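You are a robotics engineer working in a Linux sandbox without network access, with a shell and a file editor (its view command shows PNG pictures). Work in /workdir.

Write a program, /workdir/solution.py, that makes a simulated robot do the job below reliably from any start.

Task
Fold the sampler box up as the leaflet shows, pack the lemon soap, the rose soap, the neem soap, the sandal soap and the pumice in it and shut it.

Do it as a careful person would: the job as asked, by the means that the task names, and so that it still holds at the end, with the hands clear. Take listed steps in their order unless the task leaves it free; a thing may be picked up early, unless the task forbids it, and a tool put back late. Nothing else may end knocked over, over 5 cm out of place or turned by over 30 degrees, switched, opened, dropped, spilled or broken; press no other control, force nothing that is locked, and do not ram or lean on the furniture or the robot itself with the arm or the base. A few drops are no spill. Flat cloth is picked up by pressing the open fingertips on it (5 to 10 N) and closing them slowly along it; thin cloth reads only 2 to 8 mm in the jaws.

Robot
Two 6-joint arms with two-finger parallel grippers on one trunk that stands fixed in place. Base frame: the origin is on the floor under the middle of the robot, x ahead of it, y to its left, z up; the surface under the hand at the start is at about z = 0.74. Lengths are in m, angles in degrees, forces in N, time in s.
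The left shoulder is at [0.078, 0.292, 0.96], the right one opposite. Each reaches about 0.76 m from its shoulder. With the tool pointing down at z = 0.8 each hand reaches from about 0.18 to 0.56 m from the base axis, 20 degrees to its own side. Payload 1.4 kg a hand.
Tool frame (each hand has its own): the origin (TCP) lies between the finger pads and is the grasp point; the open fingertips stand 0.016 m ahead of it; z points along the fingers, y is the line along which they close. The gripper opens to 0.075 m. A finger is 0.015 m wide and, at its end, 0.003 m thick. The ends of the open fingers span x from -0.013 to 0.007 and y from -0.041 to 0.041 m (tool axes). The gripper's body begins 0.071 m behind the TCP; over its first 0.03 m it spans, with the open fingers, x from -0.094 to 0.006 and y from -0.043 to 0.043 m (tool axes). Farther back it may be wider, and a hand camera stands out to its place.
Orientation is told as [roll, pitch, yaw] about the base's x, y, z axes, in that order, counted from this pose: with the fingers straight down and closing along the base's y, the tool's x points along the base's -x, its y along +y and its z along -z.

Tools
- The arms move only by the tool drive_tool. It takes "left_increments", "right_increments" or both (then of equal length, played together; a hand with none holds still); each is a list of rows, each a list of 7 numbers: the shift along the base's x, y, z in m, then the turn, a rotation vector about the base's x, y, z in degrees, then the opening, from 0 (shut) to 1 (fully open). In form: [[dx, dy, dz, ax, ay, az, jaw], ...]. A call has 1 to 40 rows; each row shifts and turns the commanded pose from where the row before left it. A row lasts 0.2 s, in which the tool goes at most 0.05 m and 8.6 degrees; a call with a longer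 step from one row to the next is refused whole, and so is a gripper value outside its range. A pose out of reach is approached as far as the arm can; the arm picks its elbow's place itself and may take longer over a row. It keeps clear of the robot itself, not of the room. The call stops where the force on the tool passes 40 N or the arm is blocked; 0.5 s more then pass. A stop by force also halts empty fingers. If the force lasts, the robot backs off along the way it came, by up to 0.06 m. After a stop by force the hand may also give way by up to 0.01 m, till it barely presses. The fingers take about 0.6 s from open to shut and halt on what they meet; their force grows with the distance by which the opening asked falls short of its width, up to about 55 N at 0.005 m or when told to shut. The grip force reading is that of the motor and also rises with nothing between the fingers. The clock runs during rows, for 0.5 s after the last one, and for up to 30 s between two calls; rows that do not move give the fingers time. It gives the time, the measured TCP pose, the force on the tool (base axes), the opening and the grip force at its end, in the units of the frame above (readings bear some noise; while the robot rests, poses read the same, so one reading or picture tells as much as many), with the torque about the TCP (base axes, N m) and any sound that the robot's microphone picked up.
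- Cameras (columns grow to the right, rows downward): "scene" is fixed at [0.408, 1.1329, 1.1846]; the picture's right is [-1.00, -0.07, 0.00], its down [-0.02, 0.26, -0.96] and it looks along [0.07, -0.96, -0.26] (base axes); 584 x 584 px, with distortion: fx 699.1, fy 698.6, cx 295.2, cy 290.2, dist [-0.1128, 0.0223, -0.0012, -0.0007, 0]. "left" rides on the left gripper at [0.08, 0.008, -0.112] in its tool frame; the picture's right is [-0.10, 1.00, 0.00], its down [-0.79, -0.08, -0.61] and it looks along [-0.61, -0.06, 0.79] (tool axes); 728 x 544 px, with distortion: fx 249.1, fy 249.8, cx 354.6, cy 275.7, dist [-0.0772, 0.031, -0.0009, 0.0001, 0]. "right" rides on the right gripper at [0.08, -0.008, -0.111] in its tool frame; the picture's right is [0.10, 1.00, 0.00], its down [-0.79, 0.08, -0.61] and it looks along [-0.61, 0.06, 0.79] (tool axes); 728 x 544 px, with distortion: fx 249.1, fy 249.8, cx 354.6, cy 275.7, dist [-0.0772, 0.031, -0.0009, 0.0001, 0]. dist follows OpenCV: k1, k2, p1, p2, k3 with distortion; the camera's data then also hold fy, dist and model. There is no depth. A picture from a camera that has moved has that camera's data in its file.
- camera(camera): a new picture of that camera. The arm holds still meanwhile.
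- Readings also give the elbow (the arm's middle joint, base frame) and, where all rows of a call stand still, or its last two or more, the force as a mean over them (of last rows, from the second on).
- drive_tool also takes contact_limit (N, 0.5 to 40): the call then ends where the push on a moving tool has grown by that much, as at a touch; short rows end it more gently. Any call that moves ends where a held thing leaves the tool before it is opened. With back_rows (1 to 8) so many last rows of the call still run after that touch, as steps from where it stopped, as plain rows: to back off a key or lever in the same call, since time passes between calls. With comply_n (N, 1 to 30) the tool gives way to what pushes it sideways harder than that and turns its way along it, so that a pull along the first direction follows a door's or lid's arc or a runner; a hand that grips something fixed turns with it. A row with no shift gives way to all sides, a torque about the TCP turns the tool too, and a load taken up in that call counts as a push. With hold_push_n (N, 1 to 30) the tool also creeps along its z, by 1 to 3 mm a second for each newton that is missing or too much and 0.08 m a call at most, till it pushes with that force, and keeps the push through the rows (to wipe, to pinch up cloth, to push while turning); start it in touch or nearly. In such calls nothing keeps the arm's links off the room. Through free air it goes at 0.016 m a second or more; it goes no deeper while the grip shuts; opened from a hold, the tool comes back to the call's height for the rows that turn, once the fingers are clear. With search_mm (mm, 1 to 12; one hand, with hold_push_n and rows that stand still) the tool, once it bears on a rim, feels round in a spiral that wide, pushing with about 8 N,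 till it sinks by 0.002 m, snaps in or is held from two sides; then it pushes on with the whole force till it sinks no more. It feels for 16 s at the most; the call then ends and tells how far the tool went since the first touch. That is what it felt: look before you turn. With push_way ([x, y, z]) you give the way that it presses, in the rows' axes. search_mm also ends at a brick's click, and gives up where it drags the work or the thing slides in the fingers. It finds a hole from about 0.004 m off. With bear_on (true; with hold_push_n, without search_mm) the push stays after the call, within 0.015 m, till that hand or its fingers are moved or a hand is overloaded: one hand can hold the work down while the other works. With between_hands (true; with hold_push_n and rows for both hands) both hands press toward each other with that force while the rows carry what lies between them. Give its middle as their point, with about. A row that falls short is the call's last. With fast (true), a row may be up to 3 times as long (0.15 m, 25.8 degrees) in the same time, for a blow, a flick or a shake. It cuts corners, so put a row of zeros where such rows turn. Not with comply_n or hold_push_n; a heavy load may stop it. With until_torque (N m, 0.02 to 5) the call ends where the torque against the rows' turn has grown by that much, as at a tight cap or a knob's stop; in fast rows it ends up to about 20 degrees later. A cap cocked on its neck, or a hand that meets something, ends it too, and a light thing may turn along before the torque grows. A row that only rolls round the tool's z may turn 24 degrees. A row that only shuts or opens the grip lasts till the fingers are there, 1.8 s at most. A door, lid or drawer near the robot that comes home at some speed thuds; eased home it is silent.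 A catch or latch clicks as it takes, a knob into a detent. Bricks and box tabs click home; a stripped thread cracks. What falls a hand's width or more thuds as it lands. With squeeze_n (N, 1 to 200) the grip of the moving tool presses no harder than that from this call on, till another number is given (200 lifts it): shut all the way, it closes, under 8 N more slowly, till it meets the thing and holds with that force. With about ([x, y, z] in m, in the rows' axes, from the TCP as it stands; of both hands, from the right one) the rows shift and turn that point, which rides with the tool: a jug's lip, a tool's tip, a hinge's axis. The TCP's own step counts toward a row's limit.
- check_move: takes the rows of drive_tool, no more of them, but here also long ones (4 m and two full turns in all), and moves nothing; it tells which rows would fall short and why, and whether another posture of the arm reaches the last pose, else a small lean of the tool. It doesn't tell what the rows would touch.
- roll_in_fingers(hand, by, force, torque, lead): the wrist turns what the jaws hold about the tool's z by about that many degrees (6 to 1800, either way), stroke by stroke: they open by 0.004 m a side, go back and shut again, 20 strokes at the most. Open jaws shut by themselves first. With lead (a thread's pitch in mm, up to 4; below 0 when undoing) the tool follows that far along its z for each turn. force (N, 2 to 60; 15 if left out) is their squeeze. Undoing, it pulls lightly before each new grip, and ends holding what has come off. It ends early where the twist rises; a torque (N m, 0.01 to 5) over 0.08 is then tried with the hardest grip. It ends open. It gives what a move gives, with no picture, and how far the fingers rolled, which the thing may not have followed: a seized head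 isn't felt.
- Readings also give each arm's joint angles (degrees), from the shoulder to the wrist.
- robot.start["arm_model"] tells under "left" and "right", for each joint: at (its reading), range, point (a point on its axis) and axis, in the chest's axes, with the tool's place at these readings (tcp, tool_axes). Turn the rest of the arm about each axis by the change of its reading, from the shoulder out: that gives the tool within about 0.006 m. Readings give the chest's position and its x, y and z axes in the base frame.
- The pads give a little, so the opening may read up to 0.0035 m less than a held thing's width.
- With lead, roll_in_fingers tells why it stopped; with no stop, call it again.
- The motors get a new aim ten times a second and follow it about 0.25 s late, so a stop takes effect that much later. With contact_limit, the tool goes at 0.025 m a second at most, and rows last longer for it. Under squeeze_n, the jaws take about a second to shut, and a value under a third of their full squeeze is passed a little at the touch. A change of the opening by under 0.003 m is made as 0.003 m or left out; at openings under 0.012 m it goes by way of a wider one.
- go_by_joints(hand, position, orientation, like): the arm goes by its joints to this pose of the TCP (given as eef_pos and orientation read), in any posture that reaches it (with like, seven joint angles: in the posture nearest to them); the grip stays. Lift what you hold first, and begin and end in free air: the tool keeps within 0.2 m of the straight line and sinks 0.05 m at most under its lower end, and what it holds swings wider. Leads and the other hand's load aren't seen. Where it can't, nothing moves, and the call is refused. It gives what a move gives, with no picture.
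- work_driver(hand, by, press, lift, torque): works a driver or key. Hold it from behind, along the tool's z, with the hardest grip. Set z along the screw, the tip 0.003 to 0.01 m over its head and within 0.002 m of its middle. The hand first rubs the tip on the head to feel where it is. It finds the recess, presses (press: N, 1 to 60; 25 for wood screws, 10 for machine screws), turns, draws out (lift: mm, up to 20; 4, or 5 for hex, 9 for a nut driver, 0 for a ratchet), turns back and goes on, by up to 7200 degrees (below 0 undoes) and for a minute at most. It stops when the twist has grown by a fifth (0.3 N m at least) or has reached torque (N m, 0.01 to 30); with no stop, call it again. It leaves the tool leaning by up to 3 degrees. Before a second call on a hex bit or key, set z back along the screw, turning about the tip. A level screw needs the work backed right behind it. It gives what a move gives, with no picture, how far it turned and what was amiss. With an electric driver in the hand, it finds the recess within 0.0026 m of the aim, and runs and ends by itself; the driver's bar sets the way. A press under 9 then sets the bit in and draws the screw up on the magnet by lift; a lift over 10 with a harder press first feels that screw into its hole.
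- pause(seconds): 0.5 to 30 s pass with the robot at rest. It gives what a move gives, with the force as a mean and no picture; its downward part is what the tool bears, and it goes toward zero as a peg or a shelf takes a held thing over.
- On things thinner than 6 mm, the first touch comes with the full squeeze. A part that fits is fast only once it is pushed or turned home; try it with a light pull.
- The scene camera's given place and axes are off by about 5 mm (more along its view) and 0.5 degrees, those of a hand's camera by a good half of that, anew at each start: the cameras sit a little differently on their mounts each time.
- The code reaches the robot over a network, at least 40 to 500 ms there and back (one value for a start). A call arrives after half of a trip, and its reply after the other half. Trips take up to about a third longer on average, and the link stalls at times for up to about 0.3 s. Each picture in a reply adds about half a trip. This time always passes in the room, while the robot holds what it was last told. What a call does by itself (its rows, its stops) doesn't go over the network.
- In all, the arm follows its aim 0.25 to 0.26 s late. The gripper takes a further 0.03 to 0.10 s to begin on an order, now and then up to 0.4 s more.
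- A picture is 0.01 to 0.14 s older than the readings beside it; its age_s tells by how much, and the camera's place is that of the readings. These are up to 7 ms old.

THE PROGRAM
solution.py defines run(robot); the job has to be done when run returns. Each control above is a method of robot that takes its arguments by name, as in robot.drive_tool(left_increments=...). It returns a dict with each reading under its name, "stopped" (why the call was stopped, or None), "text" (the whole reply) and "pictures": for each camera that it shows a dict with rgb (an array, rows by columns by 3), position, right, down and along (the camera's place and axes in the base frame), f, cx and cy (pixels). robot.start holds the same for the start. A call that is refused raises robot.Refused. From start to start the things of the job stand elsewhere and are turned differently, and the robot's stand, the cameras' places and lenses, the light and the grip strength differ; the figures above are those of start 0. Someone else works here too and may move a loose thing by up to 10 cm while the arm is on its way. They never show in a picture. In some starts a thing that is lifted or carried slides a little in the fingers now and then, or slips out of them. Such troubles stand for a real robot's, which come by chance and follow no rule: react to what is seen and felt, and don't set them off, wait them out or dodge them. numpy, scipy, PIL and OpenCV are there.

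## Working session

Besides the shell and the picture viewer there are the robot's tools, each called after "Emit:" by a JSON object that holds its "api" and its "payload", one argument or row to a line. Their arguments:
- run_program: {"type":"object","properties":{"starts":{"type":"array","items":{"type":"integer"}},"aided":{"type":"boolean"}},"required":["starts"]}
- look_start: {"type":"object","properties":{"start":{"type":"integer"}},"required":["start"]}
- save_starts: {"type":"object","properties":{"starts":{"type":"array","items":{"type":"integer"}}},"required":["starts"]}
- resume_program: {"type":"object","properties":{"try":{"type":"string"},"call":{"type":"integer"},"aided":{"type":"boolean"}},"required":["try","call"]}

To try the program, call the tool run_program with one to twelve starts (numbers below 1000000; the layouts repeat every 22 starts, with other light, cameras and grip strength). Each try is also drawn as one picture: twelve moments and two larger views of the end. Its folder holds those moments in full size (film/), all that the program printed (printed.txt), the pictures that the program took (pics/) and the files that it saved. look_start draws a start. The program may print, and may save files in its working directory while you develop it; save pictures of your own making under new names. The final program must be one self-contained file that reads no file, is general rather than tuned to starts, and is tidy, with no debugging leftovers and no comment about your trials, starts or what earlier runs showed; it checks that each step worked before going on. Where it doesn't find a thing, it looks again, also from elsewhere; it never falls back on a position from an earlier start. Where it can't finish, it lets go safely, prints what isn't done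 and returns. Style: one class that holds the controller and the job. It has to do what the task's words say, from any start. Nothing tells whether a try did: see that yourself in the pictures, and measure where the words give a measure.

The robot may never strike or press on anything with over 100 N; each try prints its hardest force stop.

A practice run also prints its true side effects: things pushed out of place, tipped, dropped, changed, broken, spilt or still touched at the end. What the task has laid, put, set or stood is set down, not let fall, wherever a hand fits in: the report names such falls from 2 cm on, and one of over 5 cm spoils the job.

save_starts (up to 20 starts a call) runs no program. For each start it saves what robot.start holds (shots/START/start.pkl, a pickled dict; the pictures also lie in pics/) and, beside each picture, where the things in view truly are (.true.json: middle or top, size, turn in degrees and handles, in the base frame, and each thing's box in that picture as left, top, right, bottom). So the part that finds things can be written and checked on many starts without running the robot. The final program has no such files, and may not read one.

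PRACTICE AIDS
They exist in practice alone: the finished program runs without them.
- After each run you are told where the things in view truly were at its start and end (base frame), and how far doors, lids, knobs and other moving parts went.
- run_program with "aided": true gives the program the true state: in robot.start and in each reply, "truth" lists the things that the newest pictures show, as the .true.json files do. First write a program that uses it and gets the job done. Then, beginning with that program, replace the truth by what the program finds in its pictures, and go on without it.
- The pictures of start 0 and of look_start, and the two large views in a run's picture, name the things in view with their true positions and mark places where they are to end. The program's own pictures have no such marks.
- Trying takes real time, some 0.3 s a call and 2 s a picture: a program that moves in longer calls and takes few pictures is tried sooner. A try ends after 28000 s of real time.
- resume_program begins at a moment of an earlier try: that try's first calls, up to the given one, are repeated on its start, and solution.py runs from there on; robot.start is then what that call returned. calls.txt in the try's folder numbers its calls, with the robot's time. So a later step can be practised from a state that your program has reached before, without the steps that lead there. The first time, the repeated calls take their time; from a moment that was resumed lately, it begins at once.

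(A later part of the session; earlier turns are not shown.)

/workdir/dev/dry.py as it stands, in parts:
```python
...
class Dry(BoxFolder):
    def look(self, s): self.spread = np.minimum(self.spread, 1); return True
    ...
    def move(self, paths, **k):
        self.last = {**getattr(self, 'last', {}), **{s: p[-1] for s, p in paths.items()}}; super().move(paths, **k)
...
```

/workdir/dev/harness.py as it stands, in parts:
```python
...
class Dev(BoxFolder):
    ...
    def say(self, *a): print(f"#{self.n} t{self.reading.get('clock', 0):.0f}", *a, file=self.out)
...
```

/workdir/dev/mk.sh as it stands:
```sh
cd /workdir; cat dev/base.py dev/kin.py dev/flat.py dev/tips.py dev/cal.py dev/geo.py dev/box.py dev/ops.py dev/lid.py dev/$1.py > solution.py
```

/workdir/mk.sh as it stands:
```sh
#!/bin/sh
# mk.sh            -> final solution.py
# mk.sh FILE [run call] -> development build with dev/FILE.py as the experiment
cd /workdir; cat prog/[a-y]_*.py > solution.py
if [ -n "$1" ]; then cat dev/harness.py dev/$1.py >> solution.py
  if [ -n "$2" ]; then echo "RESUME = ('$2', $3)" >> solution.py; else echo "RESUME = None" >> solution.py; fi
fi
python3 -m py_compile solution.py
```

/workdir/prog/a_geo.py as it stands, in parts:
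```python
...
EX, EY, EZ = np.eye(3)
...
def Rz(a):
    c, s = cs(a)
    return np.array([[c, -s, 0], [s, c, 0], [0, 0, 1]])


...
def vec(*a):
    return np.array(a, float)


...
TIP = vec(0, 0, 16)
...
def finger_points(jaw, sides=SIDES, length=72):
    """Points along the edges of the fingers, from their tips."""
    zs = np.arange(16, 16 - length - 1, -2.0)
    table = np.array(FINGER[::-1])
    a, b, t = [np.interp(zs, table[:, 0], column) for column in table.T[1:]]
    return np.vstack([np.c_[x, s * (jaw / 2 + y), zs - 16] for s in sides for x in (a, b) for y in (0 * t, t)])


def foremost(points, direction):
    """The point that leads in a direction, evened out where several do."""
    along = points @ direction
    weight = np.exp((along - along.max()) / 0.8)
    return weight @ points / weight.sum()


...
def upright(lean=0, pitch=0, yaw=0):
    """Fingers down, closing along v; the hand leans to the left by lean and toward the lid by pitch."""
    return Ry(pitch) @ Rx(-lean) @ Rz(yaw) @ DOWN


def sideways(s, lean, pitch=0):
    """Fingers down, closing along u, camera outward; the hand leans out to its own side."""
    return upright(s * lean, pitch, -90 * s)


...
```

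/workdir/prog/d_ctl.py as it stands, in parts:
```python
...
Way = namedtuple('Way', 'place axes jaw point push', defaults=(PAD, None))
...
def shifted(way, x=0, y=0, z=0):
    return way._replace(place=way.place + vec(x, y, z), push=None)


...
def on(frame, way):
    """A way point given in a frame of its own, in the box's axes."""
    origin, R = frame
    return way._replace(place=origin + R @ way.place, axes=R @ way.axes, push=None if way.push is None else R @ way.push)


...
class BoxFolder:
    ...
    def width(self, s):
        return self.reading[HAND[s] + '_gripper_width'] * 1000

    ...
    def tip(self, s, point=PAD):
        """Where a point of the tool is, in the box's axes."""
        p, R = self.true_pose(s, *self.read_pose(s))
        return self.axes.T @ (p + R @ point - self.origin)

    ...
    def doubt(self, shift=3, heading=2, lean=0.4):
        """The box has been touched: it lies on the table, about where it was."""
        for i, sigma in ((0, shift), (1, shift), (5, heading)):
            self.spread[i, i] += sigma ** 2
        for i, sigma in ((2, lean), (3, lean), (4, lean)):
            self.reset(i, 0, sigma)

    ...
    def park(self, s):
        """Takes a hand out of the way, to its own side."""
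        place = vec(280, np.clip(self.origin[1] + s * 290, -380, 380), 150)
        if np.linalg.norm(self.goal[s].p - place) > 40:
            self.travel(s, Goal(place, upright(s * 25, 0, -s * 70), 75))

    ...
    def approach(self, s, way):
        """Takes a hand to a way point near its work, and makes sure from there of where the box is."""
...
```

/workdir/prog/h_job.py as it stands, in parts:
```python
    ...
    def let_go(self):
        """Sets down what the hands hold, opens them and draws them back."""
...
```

```bash
cd /workdir; cut -c1-210 runs/073_start0/log.txt | sed -n '1,200p'
```

```text
#0 t0 ===== find the box [430,-1,1 e-30,+1,-1.0]
#2 t0 survey:3 LOOK left ok 162/163 s1 0.1s [430,-1,1 e+1,+3,-0.7]
#3 t0 survey:3 LOOK right ok 165/168 s5 0.1s [430,-1,1 e-4,+4,-0.9]
#4 t0 survey:3 LOOK scene ok 193/193 s0 0.1s [430,-1,1 e-4,+4,-0.9]
#5 t7 park:4<survey:6 l@-144,287,137 w75.0 F-0,0,0 [430,-1,1] 
#6 t9 survey:10 r@-78,-177,192 w75.0 F-1,-1,0 [430,-1,1] 
#7 t9 survey:11 LOOK right ok 193/194 s3 0.1s [430,-1,1 e-6,+4,-1.0]
#8 t12 survey:10 r@-30,-119,145 w75.0 F1,1,0 [430,-1,1] 
#9 t12 survey:11 LOOK right ok 179/182 s4 0.1s [430,-1,1 e-4,+4,-0.9]
#10 t14 survey:10 r@-67,-52,61 w75.0 F-2,-2,1 [430,-1,1] 
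#11 t14 survey:11 LOOK right ok 122/127 s5 0.1s [430,-1,1 e-6,+3,-0.9]
#12 t18 survey:10 r@-75,-41,108 w75.0 F0,1,1 [430,-1,1] 
#13 t18 survey:11 LOOK right ok 224/226 s2 0.1s [430,-1,1 e-6,+3,-0.9]
#14 t21 survey:10 r@-59,-42,60 w75.0 F1,1,-1 [430,-1,1] 
#15 t21 survey:11 LOOK right ok 162/162 s2 0.1s [430,-1,1 e-6,+3,-0.9]
#16 t24 park:4<survey:6 r@-153,-278,132 w75.0 F0,-1,-0 [430,-1,1] 
#17 t28 survey:10 l@-73,174,196 w75.0 F-1,1,-0 [430,-1,1] 
#18 t28 survey:11 LOOK left ok 191/192 s2 0.1s [430,-1,1 e-5,+3,-0.9]
#19 t31 survey:10 l@-27,112,159 w75.0 F0,-1,0 [430,-1,1] 
#20 t31 survey:11 LOOK left ok 174/176 s7 0.1s [430,-1,1 e-4,+3,-0.9]
#21 t34 survey:10 l@-67,44,63 w75.0 F-2,1,-0 [430,-1,1] 
#22 t34 survey:11 LOOK left ok 123/124 s2 0.1s [430,-1,1 e-5,+2,-0.9]
#23 t38 survey:10 l@-77,29,115 w75.0 F1,-1,-0 [430,-1,1] 
#24 t38 survey:11 LOOK left ok 235/237 s1 0.1s [430,-1,1 e-5,+2,-0.8]
#25 t41 survey:10 l@-59,33,70 w75.0 F-0,-1,-1 [430,-1,1] 
#26 t41 survey:11 LOOK left ok 165/170 s3 0.1s [430,-1,1 e-5,+2,-0.8]
#27 t41 survey:12 LOOK scene ok 180/180 s0 0.1s [430,-1,1 e-5,+2,-0.9]
#27 t41 MAP near 258 left 354 y 5.0 [np.float64(364.68365013022776), 398, 378] [] 5
#27 t41 ===== fold the left side up [430,-1,1 e-5,+2,-0.9]
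#28 t48 approach:2<slide_box:11 l@-35,-0,73 w60.1 F-0,-0,0 [430,-1,1] 
#29 t48 approach:4<slide_box:11 LOOK left ok 133/136 s1 0.1s [430,-1,1 e-5,+2,-0.9]
#30 t51 slide_box:16 l@-35,1,2 w59.8 F0,-2,13 [430,-1,1] 
#31 t55 slide_box:17 l@-93,3,4 w60.1 F-1,2,4 [386,0,0] 
#32 t56 slide_box:19 l@-95,4,71 w74.9 F1,-1,-0 [386,0,0] 
#33 t56 slide_box:23 LOOK left ok 129/133 s4 0.1s [386,0,0 e-6,+3,-0.8]
#34 t58 approach:2<slide_box:11 l@-34,-1,73 w59.9 F-2,1,-0 [386,0,0] 
#35 t58 approach:4<slide_box:11 LOOK left ok 135/137 s5 0.1s [386,0,0 e-5,+4,-0.7]
#36 t61 slide_box:16 l@-34,1,2 w59.8 F2,-1,14 [386,0,0] 
#37 t64 slide_box:17 l@-43,0,4 w59.9 F1,-0,3 [380,0,0] 
#38 t66 slide_box:19 l@-51,0,70 w74.8 F0,0,-1 [377,2,0] 
#39 t66 slide_box:23 LOOK left ok 127/129 s1 0.1s [377,2,0 e-5,+3,-0.8]
#40 t68 approach:2<slide_box:11 l@-27,-1,72 w59.8 F-1,0,-0 [377,2,0] 
#41 t68 approach:4<slide_box:11 LOOK left ok 137/140 s6 0.1s [377,2,0 e-5,+4,-0.6]
#42 t71 slide_box:16 l@-27,1,2 w59.6 F-1,2,13 [377,2,0] 
#43 t74 slide_box:17 l@-31,-1,4 w59.8 F1,0,4 [376,2,0] 
#44 t76 slide_box:19 l@-34,-2,70 w75.0 F0,-0,-1 [376,2,0] 
#45 t76 slide_box:23 LOOK left ok 131/133 s1 0.1s [376,2,0 e-4,+4,-0.6]
#46 t78 approach:2<slide_box:11 l@-26,-0,71 w60.1 F-1,-1,1 [376,2,0] 
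#47 t78 approach:4<slide_box:11 LOOK left ok 138/141 s2 0.1s [376,2,0 e-4,+4,-0.5]
#48 t80 slide_box:16 l@-26,1,2 w59.9 F1,-1,16 [376,2,0] 
#49 t84 slide_box:17 l@-33,-2,4 w60.1 F-1,0,2 [376,1,0] 
#50 t85 slide_box:19 l@-35,-2,69 w75.0 F2,-1,0 [375,1,0] 
#51 t85 slide_box:23 LOOK left ok 131/133 s1 0.1s [375,1,0 e-5,+4,-0.6]
#52 t91 park:4<hold_down:3 l@-96,285,135 w75.0 F0,-0,-1 [375,1,0] 
#53 t94 approach:2<hold_down:4 r@-95,-41,84 w0.0 F-0,-1,0 [375,1,0] 
#54 t94 approach:4<hold_down:4 LOOK right ok 169/171 s2 0.1s [375,1,0 e-5,+3,-0.6]
#55 t96 hold_down:5<raise_side:12 r@-94,-40,7 w0.0 F-0,-1,1 [375,1,0] 
#56 t98 hold_down:11<raise_side:12 r@-98,-42,4 w0.0 F-1,-2,18 [375,1,0] 
#57 t102 approach:2<raise_side:13 l@-1,144,34 w0.0 F-1,0,1 [375,1,0] 
#58 t102 approach:4<raise_side:13 LOOK left ok 118/120 s0 0.1s [375,1,0 e-5,+3,-0.2]
#59 t104 raise_side:18 l@-1,138,3 w0.0 F1,0,1 [375,1,0] 
#60 t105 raise_side:19 l@-2,137,0 w0.0 F-0,1,8 [375,1,0] 
#61 t108 raise_side:20 l@-2,130,1 w0.0 F0,9,6 r@-97,-38,5 w0.0 F-0,-8,20 [375,2,0] 
#62 t111 raise_side:21 l@7,121,21 w0.0 F1,10,-1 [378,-4,-3 t1] sl23 
#63 t113 raise_side:23 l@-1,140,13 w0.0 F3,0,-1 r@-98,-42,3 w0.0 F1,-1,20 [378,-4,-3] sl7 
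#64 t114 raise_side:26 l@-2,140,1 w0.0 F1,0,2 [378,-4,-3] sl7 
#65 t119 raise_side:29 l@0,117,24 w0.0 F1,7,-0 r@-97,-39,4 w0.0 F0,-5,20 [379,-5,-4] sl33 
#66 t123 raise_side:32 l@-4,59,26 w0.0 F-2,3,2 r@-97,-40,4 w0.0 F2,-1,18 [380,-6,-4] sl127 
#67 t125 raise_side:33 l@-5,53,19 w0.0 F3,9,22 [380,-6,-4] sl143 fl-11 bl-10 
#68 t134 raise_side:34 [380,-6,-4] sl150 fl-36 bl-36 
#69 t137 raise_side:35 l@-1,118,72 w0.0 F0,0,-1 r@-98,-41,3 w0.0 F2,-1,21 [380,-6,-4] sl89 fl-16 bl-16 
#70 t139 unhold:2<raise_side:36 r@-95,-39,6 w0.0 F-0,-1,3 [380,-6,-4] sl89 fl-16 bl-16 
#71 t140 unhold:3<raise_side:36 r@-104,-88,85 w0.0 F0,0,-0 [380,-6,-4] sl89 fl-16 bl-16 
#72 t143 park:4<inspect:3 r@-94,-280,132 w74.8 F-0,0,0 [380,-6,-4] sl89 fl-16 bl-16 
#73 t146 inspect:4<raise_side:37 l@-2,29,108 w75.0 F-0,-0,0 [380,-6,-4] sl89 fl-16 bl-16 
#74 t146 inspect:5<raise_side:37 LOOK left ok 301/319 s5 0.5s [380,-6,-4 e-7,+2,-0.9] sl89 fl-16 bl-16
#74 t146 ===== fold the right side up [380,-6,-4 e-7,+2,-0.9] sl89 fl-16 bl-16
#75 t151 approach:2<slide_box:11 l@-30,-1,71 w60.1 F-1,1,-1 [380,-6,-4] sl89 fl-16 bl-16 
#76 t151 approach:4<slide_box:11 LOOK left ok 127/129 s2 0.1s [380,-6,-4 e-6,+2,-1.0] sl89 fl-16 bl-16
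#77 t154 slide_box:16 l@-28,1,2 w59.9 F-1,-1,17 [380,-6,-4] sl89 fl-16 bl-16 
#78 t158 slide_box:17 l@-28,1,4 w59.9 F5,-2,10 [380,-6,-4] sl89 fl-16 bl-16 
#79 t159 slide_box:19 l@-40,5,68 w75.0 F1,0,-1 [378,-5,-5] sl89 fl-16 bl-16 
#80 t159 slide_box:23 LOOK left ok 129/131 s5 0.1s [378,-5,-5 e-5,+3,-0.1] sl89 fl-16 bl-16
#81 t161 approach:2<slide_box:11 l@-29,-1,71 w60.1 F-1,2,1 [378,-5,-5] sl89 fl-16 bl-16 
#82 t161 approach:4<slide_box:11 LOOK left ok 127/130 s3 0.1s [378,-5,-5 e-5,+3,+0.0] sl89 fl-16 bl-16
#83 t164 slide_box:16 l@-28,1,2 w59.8 F2,-0,17 [378,-5,-5] sl89 fl-16 bl-16 
#84 t167 slide_box:17 l@-29,2,4 w60.1 F3,0,6 [378,-4,-4] sl89 fl-16 bl-16 
#85 t169 slide_box:19 l@-37,4,70 w74.8 F-0,0,-1 [376,-3,-4] sl89 fl-16 bl-16 
#86 t169 slide_box:23 LOOK left ok 128/130 s4 0.1s [376,-3,-4 e-5,+2,-0.9] sl89 fl-16 bl-16
#87 t171 approach:2<slide_box:11 l@-27,-1,72 w59.8 F0,1,-1 [376,-3,-4] sl89 fl-16 bl-16 
#88 t171 approach:4<slide_box:11 LOOK left ok 127/130 s1 0.1s [376,-3,-4 e-5,+3,-0.9] sl89 fl-16 bl-16
#89 t174 slide_box:16 l@-26,-0,2 w59.6 F1,-1,17 [376,-3,-4] sl89 fl-16 bl-16 
#90 t177 slide_box:17 l@-26,-0,4 w59.6 F2,0,8 [376,-3,-4] sl89 fl-16 bl-16 
#91 t179 slide_box:19 l@-35,2,68 w75.0 F0,-0,-1 [376,-2,-5] sl89 fl-16 bl-16 
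#92 t179 slide_box:23 LOOK left ok 127/129 s4 0.1s [376,-2,-5 e-5,+3,+0.0] sl89 fl-16 bl-16
#93 t181 approach:2<slide_box:11 l@-27,-1,71 w60.1 F-0,0,0 [376,-2,-5] sl89 fl-16 bl-16 
#94 t181 approach:4<slide_box:11 LOOK left ok 127/129 s2 0.1s [376,-2,-5 e-5,+3,+0.1] sl89 fl-16 bl-16
#95 t184 slide_box:16 l@-26,1,2 w59.9 F-1,0,16 [376,-2,-5] sl89 fl-16 bl-16 
#96 t187 slide_box:17 l@-26,-0,3 w60.1 F1,1,7 [376,-2,-5] sl89 fl-16 bl-16 
#97 t189 slide_box:19 l@-34,1,67 w74.8 F0,1,-1 [375,-1,-5] sl89 fl-16 bl-16 
#98 t189 slide_box:23 LOOK left ok 126/128 s3 0.1s [375,-1,-5 e-5,+3,-0.0] sl89 fl-16 bl-16
#99 t191 approach:2<slide_box:11 l@-26,-1,69 w59.6 F0,-0,-0 [375,-1,-5] sl89 fl-16 bl-16 
#100 t191 approach:4<slide_box:11 LOOK left ok 126/128 s2 0.1s [375,-1,-5 e-4,+3,+0.0] sl89 fl-16 bl-16
#101 t194 slide_box:16 l@-26,0,2 w59.5 F1,-2,19 [375,-1,-5] sl89 fl-16 bl-16 
#102 t197 slide_box:17 l@-26,-1,3 w59.6 F4,1,9 [375,-1,-5] sl89 fl-16 bl-16 
#103 t199 slide_box:19 l@-32,1,68 w74.9 F0,0,-1 [375,0,-5] sl89 fl-16 bl-16 
#104 t199 slide_box:23 LOOK left ok 127/129 s2 0.1s [375,0,-5 e-5,+3,+0.0] sl89 fl-16 bl-16
#105 t201 approach:2<slide_box:11 l@-26,0,69 w59.9 F-1,1,0 [375,0,-5] sl89 fl-16 bl-16 
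#106 t201 approach:4<slide_box:11 LOOK left ok 125/127 s1 0.1s [375,0,-5 e-4,+4,+0.1] sl89 fl-16 bl-16
#107 t203 slide_box:16 l@-26,2,1 w59.6 F2,-0,20 [375,0,-5] sl89 fl-16 bl-16 
#108 t207 slide_box:17 l@-30,0,3 w59.6 F1,3,6 [374,0,-4] sl89 fl-16 bl-16 
#109 t208 slide_box:19 l@-31,-0,66 w74.8 F0,-1,0 [374,0,-4] sl89 fl-16 bl-16 
#110 t208 slide_box:23 LOOK left ok 126/128 s2 0.1s [374,0,-4 e-5,+3,-0.8] sl89 fl-16 bl-16
#111 t210 approach:2<slide_box:11 l@-24,-0,69 w59.8 F-0,0,-0 [374,0,-4] sl89 fl-16 bl-16 
#112 t210 approach:4<slide_box:11 LOOK left ok 127/129 s3 0.1s [374,0,-4 e-4,+3,-0.7] sl89 fl-16 bl-16
#113 t213 slide_box:16 l@-26,1,2 w59.6 F1,0,18 [374,0,-4] sl89 fl-16 bl-16 
#114 t217 slide_box:17 l@-28,-0,3 w59.6 F2,2,10 [374,0,-4] sl89 fl-16 bl-16 
#115 t218 slide_box:19 l@-32,-1,68 w75.0 F-0,0,-1 [374,0,-4] sl89 fl-16 bl-16 
#116 t218 slide_box:23 LOOK left ok 124/126 s2 0.1s [374,0,-4 e-5,+4,-0.4] sl89 fl-16 bl-16
#116 t218 TROUBLE RuntimeError('the box does not slide to its place')
#117 t221 unpinch:3<let_go:11 l@-29,-3,122 w75.0 F0,-0,-1 [374,0,-4] sl89 fl-16 bl-16 
#118 t225 inspect:4 l@0,30,110 w75.0 F2,-1,-0 [374,0,-4] sl89 fl-16 bl-16 
#119 t225 inspect:5 LOOK left ok 258/319 s2 0.1s [374,0,-4 e-4,+3,-0.4] sl89 fl-16 bl-16
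#119 t225 ===== fold the right side up [374,0,-4 e-4,+3,-0.4] sl89 fl-16 bl-16
#120 t229 approach:2<slide_box:11 l@-23,-1,73 w60.1 F-1,1,-0 [374,0,-4] sl89 fl-16 bl-16 
#121 t229 approach:4<slide_box:11 LOOK left ok 127/129 s2 0.1s [374,0,-4 e-5,+3,-0.4] sl89 fl-16 bl-16
#122 t232 slide_box:16 l@-23,2,3 w59.9 F0,1,9 [374,0,-4] sl89 fl-16 bl-16 
#123 t236 slide_box:17 l@-27,1,4 w60.1 F3,-1,4 [373,0,-4] sl89 fl-16 bl-16 
#124 t237 slide_box:19 l@-30,-1,71 w75.0 F1,0,-1 [373,1,-4] sl89 fl-16 bl-16 
#125 t237 slide_box:23 LOOK left ok 123/125 s1 0.1s [373,1,-4 e-4,+3,-0.1] sl89 fl-16 bl-16
#126 t239 approach:2<slide_box:11 l@-24,-1,73 w60.1 F-0,1,-0 [373,1,-4] sl89 fl-16 bl-16 
#127 t239 approach:4<slide_box:11 LOOK left ok 127/129 s2 0.1s [373,1,-4 e-4,+3,-0.0] sl89 fl-16 bl-16
#128 t242 slide_box:16 l@-20,0,2 w59.8 F3,-3,14 [373,1,-4] sl89 fl-16 bl-16 
#129 t245 slide_box:17 l@-26,-0,4 w60.1 F1,-1,-0 [373,1,-4] sl89 fl-16 bl-16 
#130 t247 slide_box:19 l@-26,-2,72 w74.6 F-1,1,-0 [373,1,-4] sl89 fl-16 bl-16 
#131 t247 slide_box:23 LOOK left ok 123/125 s1 0.1s [373,1,-4 e-5,+3,-0.1] sl89 fl-16 bl-16
#132 t249 approach:2<slide_box:11 l@-22,-0,74 w59.6 F-1,1,0 [373,1,-4] sl89 fl-16 bl-16 
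#133 t249 approach:4<slide_box:11 LOOK left ok 126/128 s1 0.1s [373,1,-4 e-5,+3,-0.0] sl89 fl-16 bl-16
#134 t252 slide_box:16 l@-21,1,4 w59.6 F-0,1,-0 [373,1,-4] sl89 fl-16 bl-16 !stops so far: 1, the hardest at 40 N | stopped in row 5 (left hand): the force on the tool passed its limit at 40 N (the readings are
#134 t252 TROUBLE RuntimeError('stopped in row 5 (left hand): the force on the tool passed its limit at 40 N (the readings are from after the stop); the commanded pose is now the measured one')
#135 t254 unpinch:3<let_go:11 l@-21,2,57 w71.5 F1,-0,-1 [373,1,-4] sl89 fl-16 bl-16 !stops so far: 1, the hardest at 40 N
#136 t258 inspect:4 l@1,31,108 w74.6 F1,-1,0 [373,1,-4] sl89 fl-16 bl-16 !stops so far: 1, the hardest at 40 N
#137 t258 inspect:5 LOOK left ok 254/316 s1 0.1s [373,1,-4 e-4,+3,+0.1] sl89 fl-16 bl-16
#138 t261 park:4 l@-107,278,135 w74.6 F0,-1,1 [373,1,-4] sl89 fl-16 bl-16 !stops so far: 1, the hardest at 40 N
#138 t261 END [373,1,-4 e-4,+3,+0.1] sl89 fl-16 bl-16
```

```bash
cd /workdir && cat > dev/x3.py <<'E'
def experiment(D):
    s = 1
    D.park(-s)
    tips = finger_points(0, length=0)
    def low(R, jaw): 
        p = foremost(finger_points(jaw, length=0) @ R.T, -EZ); return R.T @ p + TIP
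    # slots
    for pitch in (-40, 35):
        R = upright(0, pitch); pt = low(R, 0) * (1, 0, 1)
        w = Way(vec(-56.5, 0, 3), R, 68, pt)
        try:
            D.approach(s, shifted(w, z=60)); D.say('SLOT pitch', pitch, pt)
            D.move({s: [shifted(w, z=8)]}); D.move({s: [w._replace(push=-4 * EZ)]}, step=3); D.say(D.tip(s, pt))
            D.move({s: [w._replace(push=-4 * EZ, jaw=0)]}, squeeze_n=8); D.say(D.tip(s, pt))
            if D.width(s) > 40:
                D.move({s: [on((vec(-40, 0, 0) * t, Rz(20 * t)), w._replace(jaw=0, push=-1 * EZ)) for t in (0.25, 0.5, 0.75, 1)]}, step=10)
                D.move({s: [on((vec(-40, 0, 0) * t, Rz(20 * t)), w._replace(jaw=0, push=-1 * EZ)) for t in (0.75, 0.5, 0.25, 0)]}, step=10)
            D.move({s: [w._replace(jaw=62), w._replace(jaw=62), shifted(w, z=60)]}, squeeze_n=200); D.doubt(8, 4); D.look(s)
        except RuntimeError as e: D.say('ERR', e); D.let_go()
    for name, R, jaw, N in (('open', upright(), 60, 8), ('shut', upright(), 0, 8), ('shut-25', upright(0, -25), 0, 8), ('open-25', upright(0, -25), 60, 8), ('side30', sideways(s, 30), 0, 8), ('side30 light', sideways(s, 30), 0, 3), ('lean20', upright(20), 0, 8)):
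        pt = low(R, jaw); w = Way(vec(-20, 0, 3), R, jaw, pt)
        try:
            D.approach(s, shifted(w, z=60)); D.say('DRAG', name)
            D.move({s: [shifted(w, z=8)]}); D.move({s: [w._replace(push=-N * EZ)]}, step=3)
            D.move({s: [shifted(w, -50)._replace(push=vec(-0.4, 0, -1) * N)]}, step=8)
            D.move({s: [w._replace(push=vec(0.4, 0, -1) * N)]}, step=8)
            D.move({s: [w._replace(push=-N * EZ), w, shifted(w, z=60)]}); D.doubt(15, 4); D.look(s)
        except RuntimeError as e: D.say('ERR', e); D.let_go()
E
sh mk.sh x3 073_start0 27
```

```text
(no output)
```

Emit:
{"api": "resume_program", "payload": {
  "try": "073_start0",
  "call": 27,
  "aided": true
}}

```text
start 0: the program ran to its end; ended at 172 s after 70 calls; force stops 0; side effects: none; picture: runs/074_start0/film.png
truly, at the start (base frame, m): sampler box middle [0.43, -0.001, 0.741], turned -89.0 degrees; lemon soap middle [0.334, 0.197, 0.749], turned 147.0 degrees; sampler box inside top [0.432, -0.001, 0.743], turned -89.0 degrees; rose soap middle [0.461, -0.211, 0.749], turned -100.0 degrees; neem soap middle [0.627, 0.235, 0.749], turned 140.0 degrees; sandal soap middle [0.368, -0.192, 0.749], turned -151.0 degrees; pumice middle [0.493, 0.192, 0.749], turned -55.0 degrees; sampler box right front ear middle [0.341, -0.108, 0.741], turned to -0.0 degrees (shut 90.0, open 0.0); sampler box wall top middle [0.313, -0.002, 0.741], turned to -0.0 degrees (shut 90.0, open 0.0); sampler box front wall middle [0.341, -0.002, 0.741], turned to -0.0 degrees (shut 90.0, open 0.0); sampler box inner wall middle [0.285, -0.002, 0.741], turned to -0.0 degrees (shut 90.0, open 0.0); sampler box right side middle [0.431, -0.107, 0.741], turned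 to -0.0 degrees (shut 90.0, open 0.0); sampler box right back ear middle [0.52, -0.106, 0.741], turned to 0.0 degrees (shut 90.0, open 0.0); sampler box left front ear middle [0.339, 0.104, 0.741], turned to -0.0 degrees (shut 90.0, open 0.0); sampler box back wall middle [0.519, 0.0, 0.741], turned to -0.0 degrees (shut 90.0, open 0.0); sampler box left side middle [0.429, 0.105, 0.741], turned to -0.0 degrees (shut 90.0, open 0.0)
truly, at the end (base frame, m): sampler box middle [0.382, -0.032, 0.742], turned -88.0 degrees; lemon soap middle [0.334, 0.197, 0.749], turned 147.0 degrees; sampler box inside top [0.383, -0.031, 0.743], turned -88.0 degrees; rose soap middle [0.461, -0.211, 0.749], turned -100.0 degrees; neem soap middle [0.627, 0.235, 0.749], turned 140.0 degrees; sandal soap middle [0.368, -0.192, 0.749], turned -151.0 degrees; pumice middle [0.493, 0.192, 0.749], turned -55.0 degrees; sampler box front wall middle [0.292, -0.035, 0.742], turned to 0.0 degrees (shut 90.0, open 0.0); sampler box wall top middle [0.265, -0.037, 0.742], turned to 0.0 degrees (shut 90.0, open 0.0); sampler box left side middle [0.377, 0.075, 0.742], turned to 0.0 degrees (shut 90.0, open 0.0); sampler box back wall middle [0.471, -0.028, 0.742], turned to -0.0 degrees (shut 90.0, open 0.0); sampler box right side middle [0.386, -0.138, 0.742], turned to 0.0 degrees (shut 90.0, open 0.0); sampler box left front ear middle [0.287, 0.071, 0.742], turned to 0.0 degrees (shut 90.0, open 0.0); sampler box inner wall middle [0.237, -0.038, 0.742], turned to 0.0 degrees (shut 90.0, open 0.0); sampler box right front ear middle [0.296, -0.141, 0.742], turned to 0.0 degrees (shut 90.0, open 0.0); sampler box left back ear middle [0.466, 0.078, 0.742], turned to 0.0 degrees (shut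 90.0, open 0.0)
truly, parts that move: sampler box right front ear turns from 90 (shut) to 0 (open) degrees: -0 at the start, -0 to -0 on the way, 0 at the end; sampler box wall top turns from 90 (shut) to 0 (open) degrees: -0 at the start, -0 to -0 on the way, 0 at the end; sampler box front wall turns from 90 (shut) to 0 (open) degrees: -0 at the start, -0 to -0 on the way, 0 at the end; sampler box inner wall turns from 90 (shut) to 0 (open) degrees: -0 at the start, -0 to -0 on the way, 0 at the end; sampler box right side turns from 90 (shut) to 0 (open) degrees: -0 at the start, -0 to -0 on the way, 0 at the end; sampler box right back ear turns from 90 (shut) to 0 (open) degrees: 0 at the start, 0 to 0 on the way, 0 at the end; sampler box left front ear turns from 90 (shut) to 0 (open) degrees: -0 at the start, -0 to -0 on the way, 0 at the end; sampler box back wall turns from 90 (shut) to 0 (open) degrees: -0 at the start, -0 to -0 on the way, -0 at the end
```

```bash
cd /workdir && cut -c1-150 $(ls -d runs/* | tail -1)/log.txt | grep -v approach
```

```text
#29 t46 SLOT pitch -40 [ 3.99922059  0.         16.        ]
#30 t48  l@-53,-1,16 w68.0 F0,0,1 [430,-1,1] 
#31 t50  l@-54,1,7 w68.0 F-2,1,8 [431,-1,0] 
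#31 t50 [-58.68449184   1.32029819   3.65525804]
#32 t56  l@-52,-0,8 w0.0 F0,1,3 [432,-4,1] 
#32 t56 [-56.3136508   -0.42303332   3.98796316]
#33 t58  l@-51,1,66 w68.2 F1,-1,-1 [432,-2,0] 
#34 t58  LOOK left ok 192/192 s2 0.1s [432,-2,0 e-3,+4,+0.3]
#36 t62 SLOT pitch 35 [-7.99779918 -0.         16.        ]
#37 t64  l@-60,1,14 w68.2 F-3,2,1 [432,-2,0] 
#38 t66  l@-59,1,10 w68.0 F0,0,8 [432,-2,0] 
#38 t66 [-53.54131553   0.16812393   7.55377534]
#39 t71  l@-62,7,6 w0.0 F2,1,3 [429,-18,3] 
#39 t71 [-56.26780698   6.21173375   3.93434349]
#40 t73  l@-61,-0,64 w68.5 F-1,0,0 [425,-6,1] 
#41 t73  LOOK left ok 121/129 s2 0.1s [425,-6,1 e-3,+5,+0.3]
#43 t75 DRAG open
#44 t77  l@-20,-1,11 w60.5 F-2,2,1 [425,-6,1] 
#45 t79  l@-19,1,3 w60.3 F-1,1,10 [425,-6,1] 
#46 t82  l@-62,-1,3 w60.3 F6,-2,13 [388,-7,2] 
#47 t85  l@-25,2,3 w60.3 F-4,1,7 [415,-6,2] 
#48 t86  l@-21,1,60 w60.5 F-0,1,-1 [415,-6,2] 
#49 t86  LOOK left ok 131/134 s2 0.1s [415,-6,2 e-2,+5,+0.1]
#51 t88 DRAG shut
#52 t91  l@-20,1,10 w0.0 F1,-1,0 [415,-6,2] 
#53 t93  l@-20,2,2 w0.0 F-1,2,9 [415,-6,2] 
#54 t95  l@-64,-4,3 w0.0 F5,-0,13 [377,-13,2] 
#55 t98  l@-25,3,2 w0.0 F-3,1,6 [405,-8,2] 
#56 t100  l@-23,0,61 w0.0 F1,-1,-1 [405,-8,2] 
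#57 t100  LOOK left ok 166/182 s1 0.1s [405,-8,2 e-1,+4,-0.2]
#59 t103 DRAG shut-25
#60 t105  l@-15,1,14 w0.0 F0,0,0 [405,-8,2] 
#61 t107  l@-19,3,5 w0.0 F-2,1,13 [405,-8,2] 
#62 t109  l@-62,-2,6 w0.0 F5,-0,6 [369,-13,3] 
#63 t112  l@-24,1,5 w0.0 F-5,1,13 [399,-12,2] 
#64 t114  l@-17,-1,63 w0.0 F2,-2,-1 [400,-11,2] 
#65 t114  LOOK left ok 166/170 s0 0.1s [400,-11,2 e-1,+4,+0.0]
#67 t116 DRAG open-25
#68 t118  l@-14,-0,14 w59.6 F0,0,-0 [400,-11,2] 
#69 t120  l@-18,3,5 w59.5 F-1,2,12 [400,-11,2] 
#70 t123  l@-62,0,6 w59.6 F4,-1,7 [365,-14,3] 
#71 t125  l@-26,1,5 w59.6 F-5,0,13 [393,-14,2] 
#72 t127  l@-18,-0,63 w59.6 F1,0,-1 [395,-14,3] 
#73 t127  LOOK left ok 156/157 s1 0.1s [395,-14,3 e-2,+4,-0.6]
#75 t132 DRAG side30
#76 t134  l@-21,-6,16 w0.0 F-0,0,0 [395,-14,3] 
#77 t136  l@-26,-1,4 w0.0 F-1,2,13 [395,-14,3] 
#78 t138  l@-68,-7,5 w0.0 F4,-0,7 [361,-22,3] 
#79 t141  l@-27,-5,5 w0.0 F-4,0,5 [392,-22,2] 
#80 t143  l@-23,-8,64 w0.0 F-0,-0,-1 [393,-22,2] 
#81 t143  LOOK left ok 144/157 s1 0.1s [393,-22,2 e-4,+2,+0.0]
#83 t145 DRAG side30 light
#84 t147  l@-21,-7,13 w0.0 F-0,-0,1 [393,-22,2] 
#85 t149  l@-23,-5,5 w0.0 F-0,2,8 [393,-22,2] 
#86 t151  l@-68,-9,7 w0.0 F3,-2,2 [357,-28,3] 
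#87 t154  l@-25,-7,6 w0.0 F-1,1,1 [388,-28,2] 
#88 t156  l@-23,-8,65 w0.0 F0,-1,0 [388,-27,2] 
#89 t156  LOOK left ok 162/162 s1 0.1s [388,-27,2 e-4,+1,-0.0]
#91 t160 DRAG lean20
#92 t162  l@-23,-4,11 w0.0 F0,-0,1 [388,-27,2] 
#93 t164  l@-24,-0,2 w0.0 F1,1,11 [388,-27,2] 
#94 t167  l@-66,-6,3 w0.0 F4,-0,9 [351,-36,3] 
#95 t169  l@-27,-1,3 w0.0 F-3,0,6 [382,-31,2] 
#96 t171  l@-24,-4,62 w0.0 F-1,1,-1 [382,-32,2] 
#97 t171  LOOK left ok 149/154 s2 0.1s [382,-32,2 e-5,+1,+0.1]
#97 t171 END [382,-32,2 e-5,+1,+0.1]
```

```bash
cd /workdir; cat /tmp/m3.py; ls shots; python3 /tmp/m3.py 2 11 33
```

```text
exec(open('/workdir/dev/off.py').read())
ims=[]
for k in map(int,sys.argv[1:]):
    st=pickle.load(open(f'/workdir/shots/{k}/start.pkl','rb')); F=Fake({**st,'text':''}); F.camera=lambda camera:{'pictures':st['pictures'],'text':''}; B=BoxFolder(F); B.find_box()
    V=[B.look(s) for s in (1,-1,0)]; t0=time.time(); B.map_table([B.aimed(v) for v in V if v]); y=B.work_y; area=B.off_work_area(y); W=B.in_the_way(y); txt=''
    im=np.dstack([(B.clutter>0)*(B.on_table()>0)*120+40]*3).astype(np.uint8); im[area==0]+=np.uint8([0,50,50]); im[footprint([B.origin+BLANK@B.axes.T])]//=np.uint8([3,2,1])
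    for n in B.soaps: im[footprint([soap_corners(B.soaps[n])])]=(255,0,0) if n not in W else (0,0,255)
    for n in W:
        soap=B.soaps[n]; g=max(B.grips(n), key=lambda grip: grip.ease - 0.05 * grip.pitch + 0.01 * grip.s * soap.place[1]); sp=B.free_spot(n,g.s,area); txt+=f' {n[:3]} e{g.ease:.0f} s{g.s} p{g.pitch}'
        cv2.line(im,tuple(cells(soap.place)[::-1].tolist()),tuple(cells(sp)[::-1].tolist()),(0,255,0),1); soap.place=sp+(0,0,9); soap.yaw=90*g.by_ends; im[footprint([soap_corners(soap)])]=(0,255,0)
    print(k,f'near {B.near_edge:.0f} left {B.left_edge:.0f} y {y}',[round(B.stage_x(s,y)) for s in('walls','front','lid')],f'cost {B.trouble_at(y):.0f}',txt,'| left over',B.in_the_way(y),'| hard',[n[:3] for n in B.soaps if max(B.grips(n)).ease<0],f'{time.time()-t0:.0f}s')
    im=np.ascontiguousarray(im[::-1,::-1]); cv2.putText(im,str(k),(5,215),0,0.55,(0,255,255),2); ims.append(im)
sheet(ims,6)
0
1
10
11
12
13
14
15
16
17
18
19
2
20
21
22
23
24
25
3
33
4
44
46
5
6
7
8
9
2 near 164 left 255 y 55.0 [358, 398, 378] cost 50  lem e9 s1 p5 nee e4 s1 p22 pum e9 s1 p5 | left over ['neem soap', 'pumice'] | hard [] 1s
11 near 172 left 262 y 75.0 [358, 398, 378] cost 55  lem e9 s1 p5 nee e9 s1 p5 pum e9 s1 p5 | left over ['lemon soap', 'neem soap'] | hard [] 1s
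33 near 204 left 253 y 75.0 [358, 380, 378] cost 102  lem e9 s1 p5 nee e9 s-1 p22 pum e9 s1 p5 | left over ['pumice'] | hard ['san'] 1s
```

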